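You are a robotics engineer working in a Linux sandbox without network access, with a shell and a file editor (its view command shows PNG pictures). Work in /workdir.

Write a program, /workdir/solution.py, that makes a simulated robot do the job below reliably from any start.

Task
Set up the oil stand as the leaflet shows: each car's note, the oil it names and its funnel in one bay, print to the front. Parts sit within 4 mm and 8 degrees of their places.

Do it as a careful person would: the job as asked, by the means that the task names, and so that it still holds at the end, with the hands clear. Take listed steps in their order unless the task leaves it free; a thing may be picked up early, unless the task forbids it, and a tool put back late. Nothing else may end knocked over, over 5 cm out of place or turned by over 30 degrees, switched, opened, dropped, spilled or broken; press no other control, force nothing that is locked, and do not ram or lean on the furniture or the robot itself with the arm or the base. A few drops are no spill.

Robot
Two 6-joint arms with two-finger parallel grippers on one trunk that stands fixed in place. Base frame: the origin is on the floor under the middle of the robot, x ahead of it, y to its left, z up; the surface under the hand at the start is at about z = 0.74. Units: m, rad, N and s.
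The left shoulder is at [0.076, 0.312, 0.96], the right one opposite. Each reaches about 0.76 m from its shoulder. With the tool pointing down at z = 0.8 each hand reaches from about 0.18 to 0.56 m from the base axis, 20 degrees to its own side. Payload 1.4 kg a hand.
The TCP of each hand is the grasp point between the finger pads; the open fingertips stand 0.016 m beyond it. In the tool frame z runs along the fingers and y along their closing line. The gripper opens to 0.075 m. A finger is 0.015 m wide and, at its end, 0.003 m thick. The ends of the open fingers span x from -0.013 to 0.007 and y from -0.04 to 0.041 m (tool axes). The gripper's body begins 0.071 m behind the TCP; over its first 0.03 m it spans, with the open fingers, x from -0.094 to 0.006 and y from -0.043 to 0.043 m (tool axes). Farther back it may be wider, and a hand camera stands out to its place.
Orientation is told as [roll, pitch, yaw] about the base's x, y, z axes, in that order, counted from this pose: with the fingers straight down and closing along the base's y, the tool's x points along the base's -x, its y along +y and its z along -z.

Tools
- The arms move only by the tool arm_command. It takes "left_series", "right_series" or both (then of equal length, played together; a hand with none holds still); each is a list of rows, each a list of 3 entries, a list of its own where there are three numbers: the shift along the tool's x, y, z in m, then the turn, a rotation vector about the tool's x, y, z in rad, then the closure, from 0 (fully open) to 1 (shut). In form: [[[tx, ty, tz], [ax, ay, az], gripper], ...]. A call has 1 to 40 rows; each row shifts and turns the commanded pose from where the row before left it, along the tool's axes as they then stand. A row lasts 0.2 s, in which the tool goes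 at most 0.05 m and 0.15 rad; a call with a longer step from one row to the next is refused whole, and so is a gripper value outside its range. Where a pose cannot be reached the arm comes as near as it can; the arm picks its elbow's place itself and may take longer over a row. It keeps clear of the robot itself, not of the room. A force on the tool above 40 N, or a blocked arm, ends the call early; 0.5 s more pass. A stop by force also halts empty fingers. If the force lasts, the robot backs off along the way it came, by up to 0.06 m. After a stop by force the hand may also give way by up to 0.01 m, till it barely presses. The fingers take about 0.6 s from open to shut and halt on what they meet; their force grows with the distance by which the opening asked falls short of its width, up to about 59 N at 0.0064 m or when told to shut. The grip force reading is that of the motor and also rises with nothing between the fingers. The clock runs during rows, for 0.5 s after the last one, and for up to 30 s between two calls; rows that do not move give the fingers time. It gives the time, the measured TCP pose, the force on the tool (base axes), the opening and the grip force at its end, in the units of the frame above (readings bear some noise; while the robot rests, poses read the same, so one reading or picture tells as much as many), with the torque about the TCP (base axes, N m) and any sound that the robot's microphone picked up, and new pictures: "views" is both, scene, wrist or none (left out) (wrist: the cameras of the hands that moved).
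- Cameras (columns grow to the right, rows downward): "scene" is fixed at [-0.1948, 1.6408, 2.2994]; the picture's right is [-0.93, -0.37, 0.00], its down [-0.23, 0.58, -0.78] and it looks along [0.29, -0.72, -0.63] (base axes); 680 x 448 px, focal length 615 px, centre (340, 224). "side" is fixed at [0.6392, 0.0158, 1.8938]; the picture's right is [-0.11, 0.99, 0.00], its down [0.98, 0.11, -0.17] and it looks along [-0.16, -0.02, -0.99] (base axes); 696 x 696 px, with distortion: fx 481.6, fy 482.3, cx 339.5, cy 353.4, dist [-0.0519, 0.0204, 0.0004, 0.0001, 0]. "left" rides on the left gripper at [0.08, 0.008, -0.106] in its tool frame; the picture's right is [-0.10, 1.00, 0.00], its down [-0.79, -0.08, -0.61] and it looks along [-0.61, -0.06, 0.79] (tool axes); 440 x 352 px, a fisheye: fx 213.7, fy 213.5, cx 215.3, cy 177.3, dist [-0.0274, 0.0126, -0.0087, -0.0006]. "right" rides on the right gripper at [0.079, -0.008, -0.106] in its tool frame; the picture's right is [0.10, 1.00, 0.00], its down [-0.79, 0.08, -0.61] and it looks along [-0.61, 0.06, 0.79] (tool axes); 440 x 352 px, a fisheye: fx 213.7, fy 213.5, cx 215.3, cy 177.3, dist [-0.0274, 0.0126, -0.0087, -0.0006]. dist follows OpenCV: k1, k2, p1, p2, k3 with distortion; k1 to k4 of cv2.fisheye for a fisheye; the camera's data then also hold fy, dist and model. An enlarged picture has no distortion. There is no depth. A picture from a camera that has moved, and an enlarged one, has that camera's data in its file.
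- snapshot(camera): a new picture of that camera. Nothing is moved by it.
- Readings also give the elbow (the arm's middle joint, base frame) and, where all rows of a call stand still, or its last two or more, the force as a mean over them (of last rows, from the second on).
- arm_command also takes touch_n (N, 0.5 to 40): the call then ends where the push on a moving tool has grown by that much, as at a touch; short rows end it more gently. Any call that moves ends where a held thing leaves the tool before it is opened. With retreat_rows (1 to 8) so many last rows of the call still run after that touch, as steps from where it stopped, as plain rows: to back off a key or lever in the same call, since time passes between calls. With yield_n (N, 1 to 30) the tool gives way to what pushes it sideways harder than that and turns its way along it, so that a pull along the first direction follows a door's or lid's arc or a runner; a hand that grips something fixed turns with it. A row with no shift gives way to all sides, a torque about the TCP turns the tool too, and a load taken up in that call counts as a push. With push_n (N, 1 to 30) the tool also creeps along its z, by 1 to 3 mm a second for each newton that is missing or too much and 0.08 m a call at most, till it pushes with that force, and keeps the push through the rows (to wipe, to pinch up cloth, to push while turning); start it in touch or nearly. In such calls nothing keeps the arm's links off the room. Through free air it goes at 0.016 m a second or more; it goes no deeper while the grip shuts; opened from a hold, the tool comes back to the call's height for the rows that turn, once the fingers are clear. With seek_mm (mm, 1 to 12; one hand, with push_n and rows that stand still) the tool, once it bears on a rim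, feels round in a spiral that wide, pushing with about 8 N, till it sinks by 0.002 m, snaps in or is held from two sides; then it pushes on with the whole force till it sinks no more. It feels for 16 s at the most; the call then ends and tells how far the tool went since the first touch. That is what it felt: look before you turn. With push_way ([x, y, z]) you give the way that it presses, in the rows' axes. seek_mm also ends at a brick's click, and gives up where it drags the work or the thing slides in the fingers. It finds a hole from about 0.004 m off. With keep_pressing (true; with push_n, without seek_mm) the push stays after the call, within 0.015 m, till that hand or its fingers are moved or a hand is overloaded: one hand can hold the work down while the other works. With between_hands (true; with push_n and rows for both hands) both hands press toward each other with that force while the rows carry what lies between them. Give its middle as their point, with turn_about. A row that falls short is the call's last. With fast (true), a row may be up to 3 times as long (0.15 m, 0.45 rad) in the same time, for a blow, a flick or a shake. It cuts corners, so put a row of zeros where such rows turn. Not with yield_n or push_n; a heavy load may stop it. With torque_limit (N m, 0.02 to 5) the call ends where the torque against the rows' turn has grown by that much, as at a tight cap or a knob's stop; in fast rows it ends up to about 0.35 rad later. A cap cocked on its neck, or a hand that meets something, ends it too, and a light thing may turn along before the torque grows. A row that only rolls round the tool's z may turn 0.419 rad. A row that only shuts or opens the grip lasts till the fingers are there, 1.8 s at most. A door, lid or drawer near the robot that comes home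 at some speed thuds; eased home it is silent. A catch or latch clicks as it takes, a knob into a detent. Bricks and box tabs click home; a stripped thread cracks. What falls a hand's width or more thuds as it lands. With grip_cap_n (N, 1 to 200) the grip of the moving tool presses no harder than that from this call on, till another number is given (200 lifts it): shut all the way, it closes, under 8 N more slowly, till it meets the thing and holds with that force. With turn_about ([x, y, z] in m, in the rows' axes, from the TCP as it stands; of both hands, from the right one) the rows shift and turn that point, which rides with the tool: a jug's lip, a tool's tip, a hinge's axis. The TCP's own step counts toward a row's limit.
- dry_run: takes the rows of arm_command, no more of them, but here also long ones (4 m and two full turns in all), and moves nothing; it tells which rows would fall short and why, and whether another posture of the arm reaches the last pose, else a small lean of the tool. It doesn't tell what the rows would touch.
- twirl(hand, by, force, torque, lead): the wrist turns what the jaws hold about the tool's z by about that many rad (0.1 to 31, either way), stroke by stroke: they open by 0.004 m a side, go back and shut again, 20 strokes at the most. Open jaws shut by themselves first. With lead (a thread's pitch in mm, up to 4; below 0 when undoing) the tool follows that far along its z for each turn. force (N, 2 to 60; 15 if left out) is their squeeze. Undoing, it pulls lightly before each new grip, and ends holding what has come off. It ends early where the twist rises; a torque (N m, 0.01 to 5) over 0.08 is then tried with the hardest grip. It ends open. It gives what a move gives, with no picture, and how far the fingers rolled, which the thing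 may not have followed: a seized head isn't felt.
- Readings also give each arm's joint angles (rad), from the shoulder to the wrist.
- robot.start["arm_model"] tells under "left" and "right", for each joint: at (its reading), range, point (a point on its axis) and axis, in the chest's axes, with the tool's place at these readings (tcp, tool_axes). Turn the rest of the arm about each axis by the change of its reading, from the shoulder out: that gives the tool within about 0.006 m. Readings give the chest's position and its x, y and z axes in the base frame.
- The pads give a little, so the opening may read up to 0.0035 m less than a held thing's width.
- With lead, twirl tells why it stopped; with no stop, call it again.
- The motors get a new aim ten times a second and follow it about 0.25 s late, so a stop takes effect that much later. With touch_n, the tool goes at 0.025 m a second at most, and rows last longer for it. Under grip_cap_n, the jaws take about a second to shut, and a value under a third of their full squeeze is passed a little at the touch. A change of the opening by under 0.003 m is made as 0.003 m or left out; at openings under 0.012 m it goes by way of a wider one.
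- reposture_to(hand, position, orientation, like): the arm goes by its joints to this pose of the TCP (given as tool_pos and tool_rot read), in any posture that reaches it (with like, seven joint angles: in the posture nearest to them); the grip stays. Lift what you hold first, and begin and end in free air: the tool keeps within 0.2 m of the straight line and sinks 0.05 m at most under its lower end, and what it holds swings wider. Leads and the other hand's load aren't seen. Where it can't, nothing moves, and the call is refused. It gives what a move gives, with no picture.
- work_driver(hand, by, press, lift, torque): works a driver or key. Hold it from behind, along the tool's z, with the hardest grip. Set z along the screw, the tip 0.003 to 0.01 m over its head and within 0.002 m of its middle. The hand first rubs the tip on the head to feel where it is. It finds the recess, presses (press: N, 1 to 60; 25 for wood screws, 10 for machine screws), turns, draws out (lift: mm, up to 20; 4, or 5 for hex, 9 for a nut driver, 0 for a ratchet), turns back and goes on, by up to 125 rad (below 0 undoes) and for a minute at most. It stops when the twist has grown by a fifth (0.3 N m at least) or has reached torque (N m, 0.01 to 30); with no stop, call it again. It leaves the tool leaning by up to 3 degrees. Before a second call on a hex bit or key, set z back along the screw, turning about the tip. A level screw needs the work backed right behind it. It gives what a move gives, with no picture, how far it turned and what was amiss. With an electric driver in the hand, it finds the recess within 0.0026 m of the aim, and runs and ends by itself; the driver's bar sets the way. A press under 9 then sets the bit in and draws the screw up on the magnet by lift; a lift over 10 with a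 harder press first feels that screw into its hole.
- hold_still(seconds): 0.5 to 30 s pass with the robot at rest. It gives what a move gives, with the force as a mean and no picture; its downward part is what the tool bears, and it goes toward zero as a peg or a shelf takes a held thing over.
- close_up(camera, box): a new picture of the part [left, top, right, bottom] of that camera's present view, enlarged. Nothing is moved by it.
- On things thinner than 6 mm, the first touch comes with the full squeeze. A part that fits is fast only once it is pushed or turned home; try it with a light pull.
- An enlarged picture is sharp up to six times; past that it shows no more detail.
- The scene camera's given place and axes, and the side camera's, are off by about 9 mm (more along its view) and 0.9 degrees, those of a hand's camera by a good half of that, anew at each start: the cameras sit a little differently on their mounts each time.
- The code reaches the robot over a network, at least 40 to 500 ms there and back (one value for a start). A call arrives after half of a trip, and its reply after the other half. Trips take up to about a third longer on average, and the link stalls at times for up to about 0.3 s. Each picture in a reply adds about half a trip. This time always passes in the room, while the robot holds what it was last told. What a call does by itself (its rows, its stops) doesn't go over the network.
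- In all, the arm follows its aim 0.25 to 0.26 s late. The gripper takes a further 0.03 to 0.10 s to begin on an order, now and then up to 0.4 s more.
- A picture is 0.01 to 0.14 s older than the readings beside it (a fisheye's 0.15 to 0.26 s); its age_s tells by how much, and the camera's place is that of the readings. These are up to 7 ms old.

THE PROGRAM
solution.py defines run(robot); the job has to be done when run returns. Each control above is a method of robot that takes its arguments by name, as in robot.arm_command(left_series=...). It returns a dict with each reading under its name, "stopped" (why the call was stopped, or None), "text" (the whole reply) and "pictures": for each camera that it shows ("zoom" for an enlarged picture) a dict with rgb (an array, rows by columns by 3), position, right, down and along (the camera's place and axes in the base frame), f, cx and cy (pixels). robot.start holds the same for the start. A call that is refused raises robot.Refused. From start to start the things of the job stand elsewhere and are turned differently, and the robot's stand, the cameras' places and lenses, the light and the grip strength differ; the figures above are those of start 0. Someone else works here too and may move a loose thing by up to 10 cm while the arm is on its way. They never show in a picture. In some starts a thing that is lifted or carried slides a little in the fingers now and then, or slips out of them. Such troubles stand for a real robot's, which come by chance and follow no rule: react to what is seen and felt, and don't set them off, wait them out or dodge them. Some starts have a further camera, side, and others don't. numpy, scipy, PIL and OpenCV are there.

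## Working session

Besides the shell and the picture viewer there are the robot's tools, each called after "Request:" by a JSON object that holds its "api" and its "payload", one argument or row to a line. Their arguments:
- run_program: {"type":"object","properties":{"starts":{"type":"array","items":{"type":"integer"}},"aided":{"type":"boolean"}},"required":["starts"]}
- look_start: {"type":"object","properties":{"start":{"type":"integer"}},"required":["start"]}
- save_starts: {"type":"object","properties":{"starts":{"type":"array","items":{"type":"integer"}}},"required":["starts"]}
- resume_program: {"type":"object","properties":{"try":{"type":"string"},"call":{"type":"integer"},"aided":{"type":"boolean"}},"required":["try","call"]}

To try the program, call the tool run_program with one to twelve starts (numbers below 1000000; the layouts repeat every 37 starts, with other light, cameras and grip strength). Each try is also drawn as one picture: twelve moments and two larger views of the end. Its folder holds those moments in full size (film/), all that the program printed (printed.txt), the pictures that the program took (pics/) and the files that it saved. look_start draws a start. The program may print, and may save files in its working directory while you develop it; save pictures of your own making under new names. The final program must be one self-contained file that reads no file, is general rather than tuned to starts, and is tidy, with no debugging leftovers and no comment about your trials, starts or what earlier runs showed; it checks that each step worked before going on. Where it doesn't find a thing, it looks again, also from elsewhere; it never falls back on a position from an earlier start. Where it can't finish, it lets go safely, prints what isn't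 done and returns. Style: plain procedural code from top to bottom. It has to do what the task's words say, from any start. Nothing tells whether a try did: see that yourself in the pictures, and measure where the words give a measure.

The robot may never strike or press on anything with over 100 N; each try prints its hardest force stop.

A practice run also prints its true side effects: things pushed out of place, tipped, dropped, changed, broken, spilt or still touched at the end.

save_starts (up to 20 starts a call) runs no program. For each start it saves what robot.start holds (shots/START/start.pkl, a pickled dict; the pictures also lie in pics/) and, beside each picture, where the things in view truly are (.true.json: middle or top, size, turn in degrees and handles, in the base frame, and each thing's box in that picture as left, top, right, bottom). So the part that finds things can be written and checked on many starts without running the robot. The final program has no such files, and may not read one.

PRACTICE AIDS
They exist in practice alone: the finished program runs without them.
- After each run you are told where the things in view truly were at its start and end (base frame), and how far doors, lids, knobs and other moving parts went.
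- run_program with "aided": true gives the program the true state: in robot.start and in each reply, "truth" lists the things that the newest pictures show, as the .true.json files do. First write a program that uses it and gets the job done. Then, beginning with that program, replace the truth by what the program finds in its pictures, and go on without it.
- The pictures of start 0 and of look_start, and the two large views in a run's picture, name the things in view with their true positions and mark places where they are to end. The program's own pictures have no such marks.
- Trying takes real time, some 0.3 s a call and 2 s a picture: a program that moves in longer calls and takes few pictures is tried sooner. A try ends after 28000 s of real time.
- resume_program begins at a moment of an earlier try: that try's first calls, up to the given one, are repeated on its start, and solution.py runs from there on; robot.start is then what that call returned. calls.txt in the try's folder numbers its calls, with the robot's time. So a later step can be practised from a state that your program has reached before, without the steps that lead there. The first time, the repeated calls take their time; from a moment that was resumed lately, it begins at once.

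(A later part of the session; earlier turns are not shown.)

```bash
cd /workdir && ls && cat mk && wc -l p_*.py t_dev.py && cat p_geom.py p_shapes.py
```

```text
__pycache__
d_survey.py
ex1.py
ex2.py
ex3.py
ex4.py
ex5.py
ex_base.py
fitstand.py
handview.py
kin0.py
mk
mont.py
p_calib.py
p_find.py
p_geom.py
p_grasp.py
p_move.py
p_plan.py
p_shapes.py
p_vision.py
piclib.py
pics
runs
shots
solution.py
start0
t1.py
t10.py
t11.py
t12.py
t2.py
t3.py
t4.py
t5.py
t6.py
t7.py
t8.py
t9.py
t9b.py
t_dev.py
t_run.py
truthlib.py
v
#!/bin/bash
cd /workdir
parts=$(ls -U p_geom.py p_shapes.py p_vision.py p_calib.py p_plan.py p_move.py p_find.py p_grasp.py p_job.py 2>/dev/null)
if [ "$1" = sol ]; then shift; cat $parts "$@" > solution.py; python -m py_compile solution.py
else t=$1; shift; cat $parts t_dev.py $t > t_run_$$.py; OMP_NUM_THREADS=1 OPENBLAS_NUM_THREADS=1 python t_run_$$.py "$@"; rm t_run_$$.py; fi
  104 p_calib.py
  101 p_find.py
  129 p_geom.py
  120 p_grasp.py
  124 p_move.py
  155 p_plan.py
  238 p_shapes.py
  159 p_vision.py
   76 t_dev.py
 1206 total
from types import SimpleNamespace

import cv2
import numpy as np
from scipy.sparse.csgraph import dijkstra
from scipy.spatial.transform import Rotation

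RANDOM = np.random.default_rng(1)

# ---------------------------------------------------------------- poses

X, Y, Z = np.eye(3)
DOWN = np.diag([-1.0, 1.0, -1.0])


def vec(*values):
    return np.array(values, float)


def unit(v):
    return v / np.maximum(np.linalg.norm(v, axis=-1, keepdims=True), 1e-12)


def pose(R=np.eye(3), p=(0.0, 0.0, 0.0)):
    R, p = np.asarray(R, float), np.asarray(p, float)
    T = np.zeros(np.broadcast_shapes(R.shape[:-2], p.shape[:-1]) + (4, 4))
    T[..., :3, :3], T[..., :3, 3], T[..., 3, 3] = R, p, 1.0
    return T


def shift(p):
    return pose(p=p)


def spin(w):
    return pose(Rotation.from_rotvec(w.reshape(-1, 3)).as_matrix().reshape(w.shape + (3,)))


def turn(axis, angle):
    return spin(np.asarray(angle, float)[..., None] * axis)


def inv(T):
    R = np.swapaxes(T[..., :3, :3], -1, -2)
    return pose(R, -(R @ T[..., :3, 3:])[..., 0])


def apply(T, points):
    return points @ np.swapaxes(T[..., :3, :3], -1, -2) + T[..., None, :3, 3]


def rotvec(T):
    return Rotation.from_matrix(T[..., :3, :3].reshape(-1, 3, 3)).as_rotvec().reshape(T.shape[:-2] + (3,))


def step(d):
    """The pose of a shift d[:3] and a rotation vector d[3:]."""
    return pose(spin(d[..., 3:])[..., :3, :3], d[..., :3])


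def unstep(T):
    return np.concatenate([T[..., :3, 3], rotvec(T)], -1)


def apart(A, B):
    """Distance and angle between poses."""
    d = unstep(inv(A) @ B)
    return np.linalg.norm(d[..., :3], axis=-1), np.linalg.norm(d[..., 3:], axis=-1)


def mesh(*axes):
    """Every combination of the given values, one array for each axis."""
    return [a.ravel() for a in np.meshgrid(*[np.asarray(a, float) for a in axes], indexing="ij")]


# ---------------------------------------------------------------- kinematics

SIDE = {"left": 1.0, "right": -1.0}
UPPER, FORE, FORE_BEND, WRIST = 0.264, 0.25224, 0.24017, 0.074
GRIP_POINT = vec(0.044, 0.0, 0.1663)
LOW = vec(-2.5, -1.53, 0.30, -1.535, -1.53, -2.059)
HIGH = vec(2.5, 2.05, 3.05, 1.535, 1.53, 2.059)


def arm_root(hand):
    return vec(0.06, 0.3 * SIDE[hand], 0.96)


def joint_frames(hand, q):
    """Frames at the six joints and at the TCP. Joints: swing, three pitches, side bend, roll."""
    q = np.asarray(q, float)
    swing = shift(arm_root(hand)) @ turn(Z, q[..., 0])
    shoulder = swing @ shift(0.02 * X) @ turn(Y, q[..., 1])
    elbow = shoulder @ shift(UPPER * Z) @ turn(Y, q[..., 2] - FORE_BEND)
    pitch = elbow @ shift(FORE * Z) @ turn(Y, q[..., 3] + FORE_BEND - np.pi)
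    bend = pitch @ shift(-WRIST * Z) @ turn(X, q[..., 4])
    roll = bend @ turn(Z, q[..., 5])
    return [swing, shoulder, elbow, pitch, bend, roll, roll @ pose(DOWN, DOWN @ GRIP_POINT)]


def forward(hand, q):
    return joint_frames(hand, q)[-1]


def inverse(hand, T):
    """Joint angles for tool poses, and how far (rad) they stay within the joints' ranges."""
    wrist = T[..., :3, 3] - T[..., :3, :3] @ GRIP_POINT - arm_root(hand)
    swing = np.arctan2(wrist[..., 1], wrist[..., 0])
    M = turn(Z, -swing)[..., :3, :3] @ T[..., :3, :3] @ DOWN
    pitch = np.arctan2(M[..., 0, 2], M[..., 2, 2])
    out = np.hypot(wrist[..., 0], wrist[..., 1]) - 0.02 + WRIST * np.sin(pitch)
    up = wrist[..., 2] + WRIST * np.cos(pitch)
    cosine = (out ** 2 + up ** 2 - UPPER ** 2 - FORE ** 2) / (2 * UPPER * FORE)
    fold = np.arccos(np.clip(cosine, -1, 1))
    shoulder = np.arctan2(out, up) - np.arctan2(FORE * np.sin(fold), UPPER + FORE * np.cos(fold))
    elbow = fold + FORE_BEND
    q = np.stack([swing, shoulder, elbow, pitch - shoulder - elbow + np.pi,
                  -np.arcsin(np.clip(M[..., 1, 2], -1, 1)), np.arctan2(M[..., 1, 0], M[..., 1, 1])], -1)
    return q, np.minimum(q - LOW, HIGH - q).min(-1) - np.maximum(cosine - 1, 0)


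def read_pose(reply, hand):
    return pose(Rotation.from_euler("xyz", reply[hand + "_tool_rot"]).as_matrix() @ DOWN, reply[hand + "_tool_pos"])


def read_joints(reply, hand):
    q, s = np.array(reply[hand + "_joint angles"]), SIDE[hand]
    return vec(-s * q[0], q[1], q[3], q[4], s * (q[5] - np.pi / 2), s * q[6])

# ---------------------------------------------------------------- shapes
# A shape has solids (boxes with rounded upright edges: middle, half sizes, radius), edges (point,
# tangent, way out, the two faces that meet there, the tone on the inner side) and marks (point,
# tone, weight: above zero where that tone should show, below zero where it should not).

MM = 0.001

# A tone is the least of some ramps over a colour's redness, blueness and brightness (logarithms,
# reckoned against the bench) and a constant. It is about 0 on the bench and 1 on the thing.
RAMPS = {
    "light": [(0, 0, 2.9, 0)],
    "dark": [(0, 0, -2.9, 0)],
    "brown": [(6, 0, 0, -0.15), (0, 0, -2.5, 0.25), (-3, 0, 0, 2.9)],
    "white": [(0, 4.5, 0, -0.1), (0, 0, 2.9, 1), (5, 0, 0, 2.3)],
    "steel": [(0, 4.5, 0, -0.1), (5, 0, 0, 2.3)],
    "green": [(-3.3, -3.3, 0, 0), (-6, 0, 0, 0)],
    "blue": [(-1.7, 1.7, 0, -0.6)],
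    "orange": [(0, -3.3, 0, -0.3), (2.5, 0, 2.5, 1.1), (8, 0, 0, 0)],
    "red": [(2.5, 0, 0, -1.3), (0, 2, 0, 1.6)],
    "grey": [(0, 0, -2.2, 0.1), (-6, 0, 0, 1.6), (5, 0, 0, 1.7)],
    "slate": [(0, 5.5, 0, 0.1), (0, 0, -2, 0.1), (5, 0, 0, 1.7)],
    "black": [(0, 0, -1.2, -0.3), (-5, 0, 0, 2)],
}
TONES = list(RAMPS)


def solid(x, y, z0, z1, hx, hy, radius=0.0):
    return vec(x, y, (z0 + z1) / 2, hx, hy, (z1 - z0) / 2, radius) * MM


def ring(hx, hy, radius, nx, ny, arc):
    """Corners of a rounded rectangle, anticlockwise."""
    points = []
    for k, count in enumerate((nx, ny, nx, ny)):
        signs = vec(*((1, 1), (-1, 1), (-1, -1), (1, -1), (1, 1))[k:k + 2])
        angles = (k + np.linspace(0, 1, arc + 1)) * np.pi / 2
        first, second = signs * (hx - radius, hy - radius)
        bend = first + radius * np.c_[np.cos(angles), np.sin(angles)]
        points += [bend[:-1], bend[-1] + np.arange(count)[:, None] / max(count, 1) * (second - first)]
    return np.vstack(points)


def loft(sections, tone, at=(0, 0), pitch=5.0, arc=6):
    """Edges of a closed body through sections (z, half x, half y, corner radius), in mm."""
    sections = vec(*sections)
    nx, ny = np.ceil(2 * (sections[:, 1:3] - sections[:, 3:]).max(0) / pitch).astype(int)
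    levels = [a + (b - a) * t for a, b in zip(sections, sections[1:])
              for t in np.linspace(0, 1, int(np.ceil((b[0] - a[0]) / pitch)), endpoint=False)] + [sections[-1]]
    V = np.array([np.insert(ring(*s[1:], nx, ny, arc) + at, 2, s[0], axis=1) for s in levels]) * MM
    W = np.roll(V, -1, 1)
    N = unit(np.cross(W[1:] - V[:-1], V[1:] - W[:-1]))
    lid = np.broadcast_to(Z, N[:1].shape)
    rows = []
    for a, b, n, m in ((V[:-1], V[1:], N, np.roll(N, 1, 1)),
                       (V, W, np.concatenate([-lid, N]), np.concatenate([N, lid]))):
        for front, back in ((n, m), (m, n)):
            rows.append(np.concatenate([(a + b) / 2, unit(b - a), n + m, front, back], -1).reshape(-1, 15))
    rows = np.vstack(rows)
    rows = rows[(rows[:, 9:12] * rows[:, 12:15]).sum(1) < 0.9999]
    return np.insert(rows, 15, TONES.index(tone), axis=1)


def outline(x, y, z, hx, hy, radius, tone, pitch=5.0):
    """Edges of a rounded rectangle drawn on a face that looks up, in mm."""
    nx, ny = np.ceil(2 * vec(hx - radius, hy - radius) / pitch).astype(int)
    V = np.insert(ring(hx, hy, radius, nx, ny, int(np.ceil(radius / 2.5))) + (x, y), 2, z, axis=1) * MM
    W = np.roll(V, -1, 0)
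    D = unit(W - V)
    return np.c_[(V + W) / 2, D, np.cross(D, Z), np.tile(vec(0, 0, 1, 0, 0, 0, TONES.index(tone)), (len(V), 1))]


def moved(edges, T):
    out = edges.copy()
    out[:, :15] = (edges[:, :15].reshape(-1, 5, 3) @ T[:3, :3].T).reshape(-1, 15)
    out[:, :3] += T[:3, 3]
    return out


def disc(z, radius):
    return z, radius, radius, radius


def hoop(z, hx, hy, radius, pitch=16.0):
    """Points round a rounded rectangle at a height."""
    nx, ny = np.ceil(2 * vec(hx - radius, hy - radius) / pitch).astype(int)
    return np.insert(ring(hx, hy, radius, nx, ny, int(np.ceil(1.6 * radius / pitch))), 2, z, axis=1)


def marks(tone, weight, *points):
    points = np.vstack(points) * MM
    return np.c_[points, np.tile(vec(TONES.index(tone), weight / len(points)), (len(points), 1))]


def shape(solids, edges, tints):
    skin = [hoop(z, *s[[3, 4, 6]], 0.01) + (*s[:2], 0)
            for s in solids for z in s[2] + np.linspace(-1, 1, 2 + int(s[5] / 0.008)) * s[5]]
    return {"solids": np.array(solids), "edges": np.vstack(edges), "marks": np.vstack(tints), "skin": np.vstack(skin)}


# The stand's frame is the frame of the whole job. It lies on the bench under the middle of the
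# stand's plate, x points to the back. Every part's own frame is parallel to it once the part is set.
BAY = {"orange": 78.0, "blue": 0.0, "green": -78.0}
PLATE, SLOT_X, POCKET_X, RAIL_X, POST_Y, POST_TOP = 10.4, -60.5, -10.5, 49.5, 123.0, 108.4


def stand_shape():
    solids = [solid(0, 0, 0, PLATE, 82.3, 132, 6), solid(SLOT_X, 0, 0, 20.9, 9, 117),
              solid(POCKET_X, 0, 0, 27.7, 28.8, 117), solid(RAIL_X, 0, 0, 16, 31.3, 117)]
    edges = [loft([(0, 82.3, 132, 6), (PLATE, 82.3, 132, 6)], "dark", pitch=7),
             outline(SLOT_X, 0, 20.9, 8.85, 116.7, 2, "light", 9),
             outline(POCKET_X, 0, 27.7, 28.8, 116.7, 2, "light", 7),
             outline(RAIL_X, 0, 16, 31, 116.7, 2, "light", 9), outline(RAIL_X, 0, 16, 26.15, 104.3, 0, "dark", 7)]
    for y in BAY.values():
        edges += [outline(SLOT_X, y, 20.9, 1.75, 35, 0, "dark", 7), outline(POCKET_X, y, 27.7, 22.5, 30.5, 0, "dark"),
                  outline(-76.5, y, PLATE, 5.6, 31, 0, "light", 4)]
    for side in (-1, 1):
        y = side * POST_Y
        solids += [solid(RAIL_X, y, 0, POST_TOP, 7, 7, 7), solid(RAIL_X, y, 0, 125.4, 4, 4, 4)]
        edges += [outline(RAIL_X, y, POST_TOP, 7, 7, 7, "white"), outline(-75.5, side * 124, 11.4, 6, 6, 6, "light")]
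    inside = np.vstack([hoop(10, 79, 129, 6), hoop(10, 74, 124, 6), hoop(10, 60, 110, 6, 30)])
    tints = [marks("brown", 1, inside[(inside[:, 0] > -68) | (np.abs(np.abs(inside[:, 1]) - 39) < 7)]),
             marks("brown", -1, hoop(3, 87, 137, 9), hoop(0, 94, 144, 14, 24), hoop(0, 108, 158, 20, 30))]
    return {**shape(solids, edges, tints), "hides_itself": True}


def tray_shape():
    tints = [marks("steel", 1, hoop(9, 13, 92, 0, 14)), marks("steel", -1, hoop(9, 33, 112, 0, 20), hoop(9, 9, 124, 0, 250))]
    return shape([solid(0, 0, 0, 18, 24.5, 102.5, 6)], [outline(0, 0, 17.8, 23.8, 101.8, 6, "steel")], tints)


def rail_shape():
    holes = [(y, 10.45) for y in BAY.values()] + [(y, 4.6) for y in (-POST_Y, POST_Y)]
    edges = [outline(0, 0, 12, 20, 133, 5.6, "white")] + [outline(0, y, 12, r, r, r, "dark") for y, r in holes]
    tints = [marks("white", 1, hoop(12, 15, 128, 0, 16)), marks("white", -0.7, hoop(6, 30, 143, 0, 24)),
             marks("white", -0.3, *[hoop(12, 4, 4, 0) + (0, y, 0) for y in BAY.values()])]
    return shape([solid(0, 0, 0, 12, 20, 133, 5.6)], edges, tints)


FUNNEL = [disc(0, 4.4), disc(85.5, 10), disc(142, 27.4)]


def funnel_shape(tone):
    """Its frame lies in the tip, z points to the mouth, the tab to -y."""
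    def hoops(heights, grow, pitch):
        return [hoop(*disc(z, np.interp(z, *vec(*FUNNEL).T[:2]) + grow), pitch) for z in heights]
    solids = [solid(0, 0, low, *disc(high, r)) for low, high, r in
              ((0, 40, 6.5), (40, 88, 10), (88, 106, 15), (106, 124, 21), (124, 142, 28))]
    tints = [marks(tone, 1, *hoops((6, 25, 45, 65, 85), -4, 30), *hoops((105, 122, 137), -5, 16)),
             marks(tone, -1, *hoops((5, 35, 65, 90, 115, 138), 9, 30), [(0, 0, -10)] * 3, hoop(*disc(156, 20), 30))]
    return shape(solids + [solid(0, -32, 139, 142, 6.5, 6)], [loft(FUNNEL, tone, pitch=4, arc=8)], tints)


def bottle_shape(tone, cap):
    """Its label looks to -x."""
    body = loft([(0, 17.5, 25.5, 10), (3.5, 21, 29, 12.5), (100, 21, 29, 12.5), (105, 20.1, 28, 11.5), disc(119.5, 10.5)], tone)
    body = body[((body[:, 9:12] * body[:, 12:15]).sum(1) > 0.3) & (body[:, 2] < 0.117) | (body[:, 2] < 1e-4)]
    solids = [solid(0, 0, 0, 106, 21, 29, 12), solid(0, 0, 106, 114, 17, 22, 12), solid(0, 0, 114, 146, 15, 15, 15)]
    tints = [marks(tone, 0.5, *[hoop(z, 16, 24, 10, 20) for z in (9, 22, 100)]),
             marks(cap, 0.5, hoop(*disc(133, 10)), hoop(*disc(142, 10))),
             marks(cap, -0.5, *[hoop(z, 29, 37, 18, 30) for z in (2, 50, 100)]), marks(cap, -0.5, hoop(*disc(146, 24)))]
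    shoulder = outline(0, 0, 105, 20.1, 28, 11.5, "light", 4)
    shoulder[:, 9:12] = shoulder[:, 6:9]
    label = moved(outline(61, 0, 21, 32, 19.5, 0, "brown"), turn(Y, -np.pi / 2))
    return shape(solids, [body, shoulder, label, loft([disc(128.5, 14.9), disc(145.3, 14.9)], cap, pitch=4)], tints)


def note_shape(tone):
    """Its print looks to -x."""
    def border(half, top, low):
        return [(0, y, top) for y in np.linspace(-half, half, 9)] + [(0, y, z) for y in (-half, half) for z in range(low, 46, 8)]
    edges = loft([(0, 1, 34, 0), (48, 1, 34, 0)], tone, pitch=3, arc=0)
    tints = [marks(tone, 1, border(32.3, 46.2, 14)), marks(tone, -1, border(40, 56, 20))]
    return shape([solid(0, 0, 0, 48, 1, 34)], [edges], tints)


def rack_shape():
    tints = [marks("slate", 1, hoop(12, 49, 37, 0, 12)), marks("slate", -1, hoop(3, 64, 52, 0, 16))]
    return shape([solid(0, 0, 0, 14, 54, 42, 4)], [loft([(0, 54, 42, 4), (14, 54, 42, 4)], "dark")], tints)


def neighbours():
    """Room to be kept out of: the bench, the two leaflets, the viscosity rig and the shelf."""
    def leaflet(x, y):
        return [(shift(vec(x, y, 0) * MM) @ turn(Y, 0.5), np.array([solid(25, 0, 0, 305, 25, 218)])),
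                (np.eye(4), np.array([solid(x + 100, y, 0, 8, 100, 218)]))]
    rig = [solid(-185, -600, 0, 86, 85, 240), solid(-42, -412, 0, 57, 62, 61), solid(-130, -800, 0, 180, 160, 290)]
    shelf = shift(vec(-45, 435, 0) * MM) @ turn(Z, -0.285), np.array([solid(200, 400, -700, 1000, 215, 400)])
    return [(np.eye(4), np.array([solid(0, 0, -50, 0, 900, 1200)])), (np.eye(4), np.array(rig)), shelf,
            *leaflet(198, -10), *leaflet(132, -657)]


# ---------------------------------------------------------------- the hand

# Sections of a finger in the tool's frame: z, back edge, thickness, gap of the back edge off the pad.
FINGER = vec((13.7, -5.3, 2.54, 0), (6.7, -11, 3.92, 0.05), (-1.3, -18.05, 5.34, 0.22), (-11.3, -27.15, 7.02, 0.76),
             (-23.3, -37.9, 11.74, 1.5), (-35.3, -49.1, 16.91, 2.28), (-45.3, -66, 21, 2), (-50, -94, 26, 2),
             (-66, -94, 26, 2)) * MM
FINGER_FRONT, FINGER_TIP, OPENING = 0.0074, 0.016, 0.075


def finger_sections(heights):
    return np.array([np.interp(-heights, -FINGER[:, 0], column) for column in FINGER.T[1:]])


def finger_shape(width):
    """The outlines of the fingers as the hand's camera sees them."""
    z = np.linspace(0.013, -0.035, 25)
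    back, thick, gap = finger_sections(z)
    edges, tints = [], []
    for side in (-1, 1):
        for x, y, way in ((FINGER_FRONT + 0 * z, thick, side * Y), (back, gap, -side * Y)):
            V = np.c_[x, side * (width / 2 + y), z]
            edges.append(np.c_[(V[1:] + V[:-1]) / 2, unit(V[1:] - V[:-1]),
                               np.tile([*way, *X, 0, 0, 0, TONES.index("black")], (len(z) - 1, 1))])
            tints += [marks("black", 0.2, (V[3::2] - 0.0015 * way) / MM), marks("black", -0.2, (V[::2] + 0.003 * way) / MM)]
        tints += [marks("black", weight, [(1, side * (width / 2 + 0.001) / MM, z)]) for weight, z in ((0.1, 12), (-0.1, 22))]
    return {"edges": np.vstack(edges), "marks": np.vstack(tints)}


def hand_hulls(width):
    """Sets of points whose convex hulls cover the hand."""
    z = np.r_[FINGER_TIP, FINGER[:, 0]]
    back, thick, _ = finger_sections(z)
    hulls = [np.array([(x, side * (width / 2 + y), z[j]) for j in (i, i + 1)
                       for x in (FINGER_FRONT, back[j]) for y in (0, thick[j])])
             for side in (-1, 1) for i in range(len(z) - 1)]
    return hulls + [np.c_[tuple(mesh((-0.094, -0.04, 0.01), np.linspace(-0.05, 0.05, 5), (-0.06, -0.1, -0.14)))]]


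def hand_balls(width):
    """Balls (middle, radius) that fill the hand. They are a little larger the farther back they lie."""
    z = vec(14.7, 10, 5, 0, -6, -13, -21, -31, -43, -56) * MM
    balls = [(x, side * (width + thick) / 2, height, thick / 2 + 0.05 * (FINGER_TIP - height))
             for height, back, thick, _ in zip(z, *finger_sections(z)) for side in (-1, 1)
             for x in np.linspace(back + thick / 2, FINGER_FRONT - thick / 2, 5)]
    body = np.c_[tuple(mesh(np.linspace(-82, -6, 5), np.linspace(-32, 32, 4), [-78], [20]))]
    rest = vec((-44, 0, -105, 36), (-44, 0, -135, 36), (0, 0, -112, 22), (28, 0, -120, 22), (55, 0, -122, 24), (82, 0, -112, 30))
    return np.vstack([balls, body * MM, rest * MM])
```

```bash
cd /workdir && cat p_vision.py p_calib.py
```

```text
# ---------------------------------------------------------------- pictures

TONE_TABLE = np.array([(ramps * 3)[:3] for ramps in RAMPS.values()], np.float32)


def to_pixels(pic, v):
    """Pixels of points given in a hand camera's frame."""
    r = np.maximum(np.hypot(v[..., 0], v[..., 1]), 1e-9)
    angle = np.arctan2(r, v[..., 2])
    a, k = np.minimum(angle, 1.3) ** 2, pic.dist
    scale = angle * (1 + a * (k[0] + a * (k[1] + a * (k[2] + a * k[3])))) / r
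    return np.stack([v[..., i] * scale * pic.focal[i] + pic.centre[i] for i in (0, 1)], -1)


def project(pic, points):
    return to_pixels(pic, (points - pic.T[:3, 3]) @ pic.T[:3, :3])


def sample(image, uv):
    flat = uv.reshape(-1, uv.shape[-2], 2).astype(np.float32)
    parts = [cv2.remap(image, flat[i:i + 30000], None, cv2.INTER_LINEAR) for i in range(0, len(flat), 30000)]
    return np.concatenate(parts).reshape(uv.shape[:-1] + image.shape[2:]).astype(np.float32)


def tone_of(pic, colours, tones):
    """How much each colour is of the tone beside it."""
    r, g, b = np.moveaxis(np.log(colours / pic.bench + 0.05), -1, 0)
    return np.minimum.reduce([(r - g) * ramp[..., 0] + (b - g) * ramp[..., 1] + g * ramp[..., 2] + ramp[..., 3]
                              for ramp in np.moveaxis(TONE_TABLE[tones.astype(int)], -2, 0)])


def new_picture(raw):
    """A picture with its lens. Its `free` pixels are those that show the room."""
    rgb = cv2.GaussianBlur(np.asarray(raw["rgb"], np.uint8), (0, 0), 0.7)
    pic = SimpleNamespace(rgb=rgb, dist=[float(k) for k in raw["dist"]], focal=(raw["f"], raw["fy"]),
                          centre=(raw["cx"] - 0.5, raw["cy"] - 0.5), free=np.zeros(rgb.shape[:2], np.uint8))
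    v, u = np.indices(pic.free.shape)
    pic.free[2:-2, 2:-2] = (np.hypot(u - raw["cx"], v - raw["cy"]) < 1.04 * raw["f"])[2:-2, 2:-2]
    return pic


def blot(pic, hulls):
    """The picture without what these hulls of points cover."""
    cover = np.zeros_like(pic.free)
    for points in hulls:
        cv2.fillConvexPoly(cover, cv2.convexHull(np.round(project(pic, points)).astype(np.int32)), 1)
    return SimpleNamespace(**{**vars(pic), "free": pic.free * (1 - cv2.dilate(cover, np.ones((7, 7), np.uint8)))})


def blocked(points, eye, bodies, grow=0.0):
    """Which points lie, seen from the eye, behind one of the bodies (pairs of pose and solids)."""
    hidden = np.zeros(len(points), bool)
    for T, solids in bodies:
        p, e = apply(inv(T), points), apply(inv(T), eye.reshape(-1, 3))
        ray = unit(e - p) + 1e-12
        start = (p + 0.002 * ray)[:, None] - solids[:, :3]
        half = solids[:, 3:6] + grow
        a, b = (-half - start) / ray[:, None], (half - start) / ray[:, None]
        enter, leave = np.minimum(a, b).max(-1), np.maximum(a, b).min(-1)
        hidden |= ((leave > np.maximum(enter, 0)) & (enter < np.linalg.norm(e - p, axis=1)[:, None])).any(1)
    return hidden


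def likeness(pics, tints, poses):
    """For each pose, how well the marks agree with the pictures: up to 1, about 0 for no such thing."""
    scores = []
    for some in np.array_split(poses, 1 + len(poses) * len(tints) // 100000):
        points, total, seen = apply(some, tints[:, :3]).astype(np.float32), 0, 0
        for pic in pics:
            uv = project(pic, points)
            free = sample(pic.free, uv)
            total = total + free * (np.clip(tone_of(pic, sample(pic.rgb, uv), tints[:, 3]), 0, 1) - 0.5)
            seen = seen + free
        scores.append((total / np.maximum(seen, min(len(pics), 2))) @ tints[:, 4])
    return np.concatenate(scores)


def home_in(pics, tints, T, spread, about=None, count=300):
    """The pose near T, within about `spread` in the frame `about`, where the marks agree best."""
    about = T if about is None else about
    own, mean, root = inv(about) @ T, np.zeros(6), np.eye(6)
    for _ in range(7):
        x = mean + RANDOM.normal(size=(count, 6)) @ root
        score = likeness(pics, tints, about @ step(x * spread) @ own) - 0.01 * (x ** 2).sum(1)
        best = x[np.argsort(-score)[:24]]
        mean, root = best.mean(0), np.linalg.cholesky(1.3 * np.cov(best.T) + 1e-4 * np.eye(6)).T
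    return about @ step(mean * spread) @ own


def seen_edges(pic, form, T, others):
    """The edges of a shape that a picture should show: points, pixels, outward normals, tones."""
    eye = pic.T[:3, 3]
    E = form["edges"]
    view = apply(inv(T), eye[None]) - E[:, :3]
    E = moved(E[((E[:, 9:12] * view).sum(1) > 0) & ((E[:, 12:15] * view).sum(1) <= 0)], T)
    plane = np.cross(E[:, 3:6], unit(eye - E[:, :3]))
    uv = project(pic, E[:, :3])
    keep = np.linalg.norm(plane, axis=1) > 0.45
    if keep.any():
        keep &= sample(pic.free, uv[None])[0] > 0
    keep[keep] = ~blocked(E[keep, :3], eye, others, 0.0015)
    if form.get("hides_itself"):
        keep[keep] = ~blocked(E[keep, :3], eye, [(T, form["solids"])], -0.0005)
    E, plane, uv = E[keep], plane[keep], uv[keep]
    normal = unit(project(pic, E[:, :3] + 1e-4 * E[:, 3:6]) - uv)[:, ::-1] * (1, -1)
    outward = plane * np.sign((plane * E[:, 6:9]).sum(1))[:, None]
    normal *= np.sign(((project(pic, E[:, :3] + 1e-4 * outward) - uv) * normal).sum(1))[:, None]
    return E[:, :3], uv, normal, E[:, 15]


def find_edges(pic, uv, normal, tones, reach):
    """Along each normal: how far off the likeliest edge of the right colour is, and how clear it is."""
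    t = np.arange(-reach - 2.0, reach + 2.1, 0.5 if reach < 6 else 1.0)
    gap = int(round(1 / (t[1] - t[0])))
    line = uv[:, None] + t[:, None] * normal[:, None]
    side = (normal[:, ::-1] * (1, -1))[:, None]
    colour = sum(sample(pic.rgb, line + s * side) for s in (-1, 0, 1)) / 3
    tone = tone_of(pic, colour, tones[:, None])
    middle = slice(2 * gap, -2 * gap)
    slope = np.linalg.norm(colour[:, 3 * gap:-gap] - colour[:, gap:-3 * gap], axis=-1)
    clear = np.clip(tone[:, :-4 * gap] - tone[:, 4 * gap:], 0, 1) * np.clip((slope - 3) / 12, 0, 1)
    clear *= sample(pic.free, line[:, middle])
    clear[:, 1:-1] *= (slope[:, 1:-1] >= slope[:, 2:]) & (slope[:, 1:-1] >= slope[:, :-2])
    t = t[middle]
    k = 1 + (clear * np.exp(-(t / reach) ** 2))[:, 1:-1].argmax(1)
    rows = np.arange(len(k))
    a, b, c = slope[rows, k - 1], slope[rows, k], slope[rows, k + 1]
    return t[k] + np.clip(0.5 * (a - c) / np.minimum(a - 2 * b + c, -1e-6), -1, 1) / gap, clear[rows, k]


def fit(pics, form, T, spread, about=None, others=(), reaches=(6, 4, 3, 2, 2)):
    """Lay a shape's edges on those in the pictures. It may move by about `spread` in the frame `about`.

    Gives the pose, the share of its edges that were met, their number, and the information matrix."""
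    about = T if about is None else about
    own, x = inv(about) @ T, np.zeros(6)
    for reach in reaches:
        frame, found = about @ step(x * spread), []
        for pic in pics:
            points, uv, normal, tones = seen_edges(pic, form, frame @ own, others)
            if len(points):
                offset, clear = find_edges(pic, uv, normal, tones, reach)
                found.append((pic, apply(inv(frame), points), uv + offset[:, None] * normal, normal, clear))
        if sum(len(f[1]) for f in found) < 8:
            return SimpleNamespace(T=T, met=0.0, count=0, info=np.zeros((6, 6)))
        clear = np.concatenate([f[4] for f in found])
        for width in (1.0, 0.7, 0.5):
            trials = about @ step((x + np.vstack([np.zeros(6), 1e-3 * np.eye(6)])) * spread)
            miss = np.hstack([((project(pic, apply(trials, points)) - goal) * normal).sum(-1)
                              for pic, points, goal, normal, _ in found])
            J = (miss[1:] - miss[0]).T * 1e3
            weight = clear / (1 + (miss[0] / (width * max(reach - 0.7, 1))) ** 2) ** 2
            weight *= min(1, 80 / max(weight.sum(), 1)) / (0.3 * reach) ** 2
            H = J.T @ (J * weight[:, None])
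            x -= np.linalg.solve(H + np.eye(6), J.T @ (weight * miss[0]) + x)
    met = np.minimum(2 * clear, 1) * np.exp(-(miss[0] / 1.2) ** 2)
    return SimpleNamespace(T=about @ step(x * spread) @ own, met=met.mean(), count=len(met), info=H / np.outer(spread, spread))


# ---------------------------------------------------------------- where the hands truly are
# The joint readings are off by some degrees. Every picture of the stand tells where the hand truly
# was, and a model of the arm (place of its base, joint offsets, slack at the tool) is fitted to that.

AHEAD = vec(0.48, 0.0, 0.74)
MODEL_SPREAD = vec(0.08, 0.1, 0.01, 0.005, 0.005, 0.05, 0.02, 0.02, 0.02, 0.055, 0.045, 0.035,
                   0.0007, 0.0007, 0.0007, 0.005, 0.005, 0.005)
MODEL_SLACK = vec(0.0007, 0.0007, 0.0007, 0.003, 0.003, 0.003)
STAND, BENCH_SPOTS = stand_shape(), np.c_[tuple(mesh(np.arange(-0.26, 0.17, 0.01), np.arange(-0.3, 0.3, 0.01), [0]))]


def new_arm(start, hand):
    raw = start["pictures"][hand]
    U, _, V = np.linalg.svd(np.c_[raw["right"], raw["down"], raw["along"]])
    aim = read_pose(start, hand)
    return SimpleNamespace(hand=hand, aim=aim, q=read_joints(start, hand), closure=0.0, width=start[hand + "_gripper_width"],
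                           mount=inv(aim) @ pose(U @ V, raw["position"]), mounts=[], model=np.zeros(18), sightings=[],
                           bias=np.eye(4), trim=np.zeros(6), held=None)


def base_of(model):
    return step(model[..., :6]) @ shift(-AHEAD)


def modelled(hand, model, q):
    return base_of(model) @ forward(hand, q + model[..., 6:12]) @ step(model[..., 12:])


def tool_at(arm, q):
    """The tool's true pose at these joint readings."""
    return arm.bias @ modelled(arm.hand, arm.model, q)


def joints_for(arm, T):
    """The readings at which the tool is truly at T, and how far they stay within the joints' ranges."""
    q, room = inverse(arm.hand, inv(arm.bias @ base_of(arm.model)) @ T @ inv(step(arm.model[12:])))
    q = q - arm.model[6:12]
    return q, np.minimum(room, np.minimum(q - LOW, HIGH - q).min(-1))


def refit_model(arm):
    q, seen, root = (np.array(column) for column in zip(*arm.sightings))
    x = arm.model / MODEL_SPREAD
    for width in (30, 10, 5, 4):
        models = (x + np.vstack([np.zeros(18), 1e-3 * np.eye(18)])) * MODEL_SPREAD
        miss = (root @ unstep(inv(seen) @ modelled(arm.hand, models[:, None], q))[..., None])[..., 0]
        miss = (miss / np.sqrt(1 + (miss[0] ** 2).sum(1) / width ** 2)[:, None]).reshape(19, -1)
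        J = (miss[1:] - miss[0]).T * 1e3
        x -= np.linalg.solve(J.T @ J + np.eye(18), J.T @ miss[0] + x)
    arm.model = x * MODEL_SPREAD


def place_picture(arm, pic, tool):
    """Give a picture the tool's pose, and read the bench's colour from it."""
    pic.tool, pic.T = tool, tool @ arm.mount
    uv = project(pic, BENCH_SPOTS[(np.abs(BENCH_SPOTS[:, :2]) > (0.09, 0.14)).any(1)])[None]
    colours = sample(pic.rgb, uv)[sample(pic.free, uv) > 0]
    if len(colours) > 30:
        arm.bench = np.maximum(np.median(colours, 0), 10)
    pic.bench = arm.bench


def fit_mount(arm, pic):
    """Correct the camera's place on the hand by the outlines of the fingers."""
    form, spread = finger_shape(arm.width), vec(0.006, 0.006, 0.006, 0.008, 0.008, 0.008)
    T = pic.tool
    if not arm.mounts:
        T = home_in([pic], form["marks"], T, spread * vec(1, 1, 1, 0, 0, 0), pic.T, 600)
    found = fit([pic], form, T, spread, T @ inv(pic.tool) @ pic.T, reaches=(5, 4, 3, 2, 2, 2))
    if found.met > 0.6:
        arm.mounts.append(inv(found.T) @ pic.T)
        mount = arm.mount @ step(unstep(inv(arm.mount) @ np.array(arm.mounts)).mean(0))
        arm.sightings = [(q, seen @ arm.mount @ inv(mount), root) for q, seen, root in arm.sightings]
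        arm.mount = mount


def sight_stand(arm, pic, others):
    """Find the stand in a picture, and let the arm's model learn from it."""
    def trial(T, spread, reaches):
        found = fit([pic], STAND, T, spread, pic.tool, others, reaches)
        return found if found.count > 40 else SimpleNamespace(met=0.0)
    near, far = vec(0.004, 0.004, 0.004, 0.02, 0.02, 0.02), vec(0.012, 0.012, 0.012, 0.06, 0.06, 0.06)
    wide = vec(0.06, 0.08, 0.01, 0.04, 0.04, 0.1) / (1 + min(len(arm.sightings), 4))
    found = trial(np.eye(4), near, (6, 4, 3, 2, 2))
    for _ in range(2 if arm.sightings else 5):
        if found.met < 0.58 and (found.met < 0.45 or len(arm.sightings) < 4):
            T = home_in([pic], STAND["marks"], np.eye(4), wide, count=1000)
            found = max(found, trial(T, far, (8, 6, 5, 4, 3, 3, 2, 2)), key=lambda f: f.met)
    pic.met = found.met
    if found.met > 0.42:
        pic.seen = inv(found.T) @ pic.T
        pic.info = np.linalg.inv(np.linalg.inv(found.info + 1e-3 * np.eye(6)) + np.diag(MODEL_SLACK ** 2))
        arm.sightings.append((pic.q, pic.seen @ inv(arm.mount), np.linalg.cholesky(pic.info).T))
        refit_model(arm)


def best_tool(arm, pic):
    """Where the tool was for a picture, by the arm's model and the stand in that picture together."""
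    tool = modelled(arm.hand, arm.model, pic.q)
    if pic.seen is None:
        return tool
    return tool @ step(MODEL_SLACK ** 2 * (pic.info @ unstep(inv(tool) @ pic.seen @ inv(arm.mount))))
```

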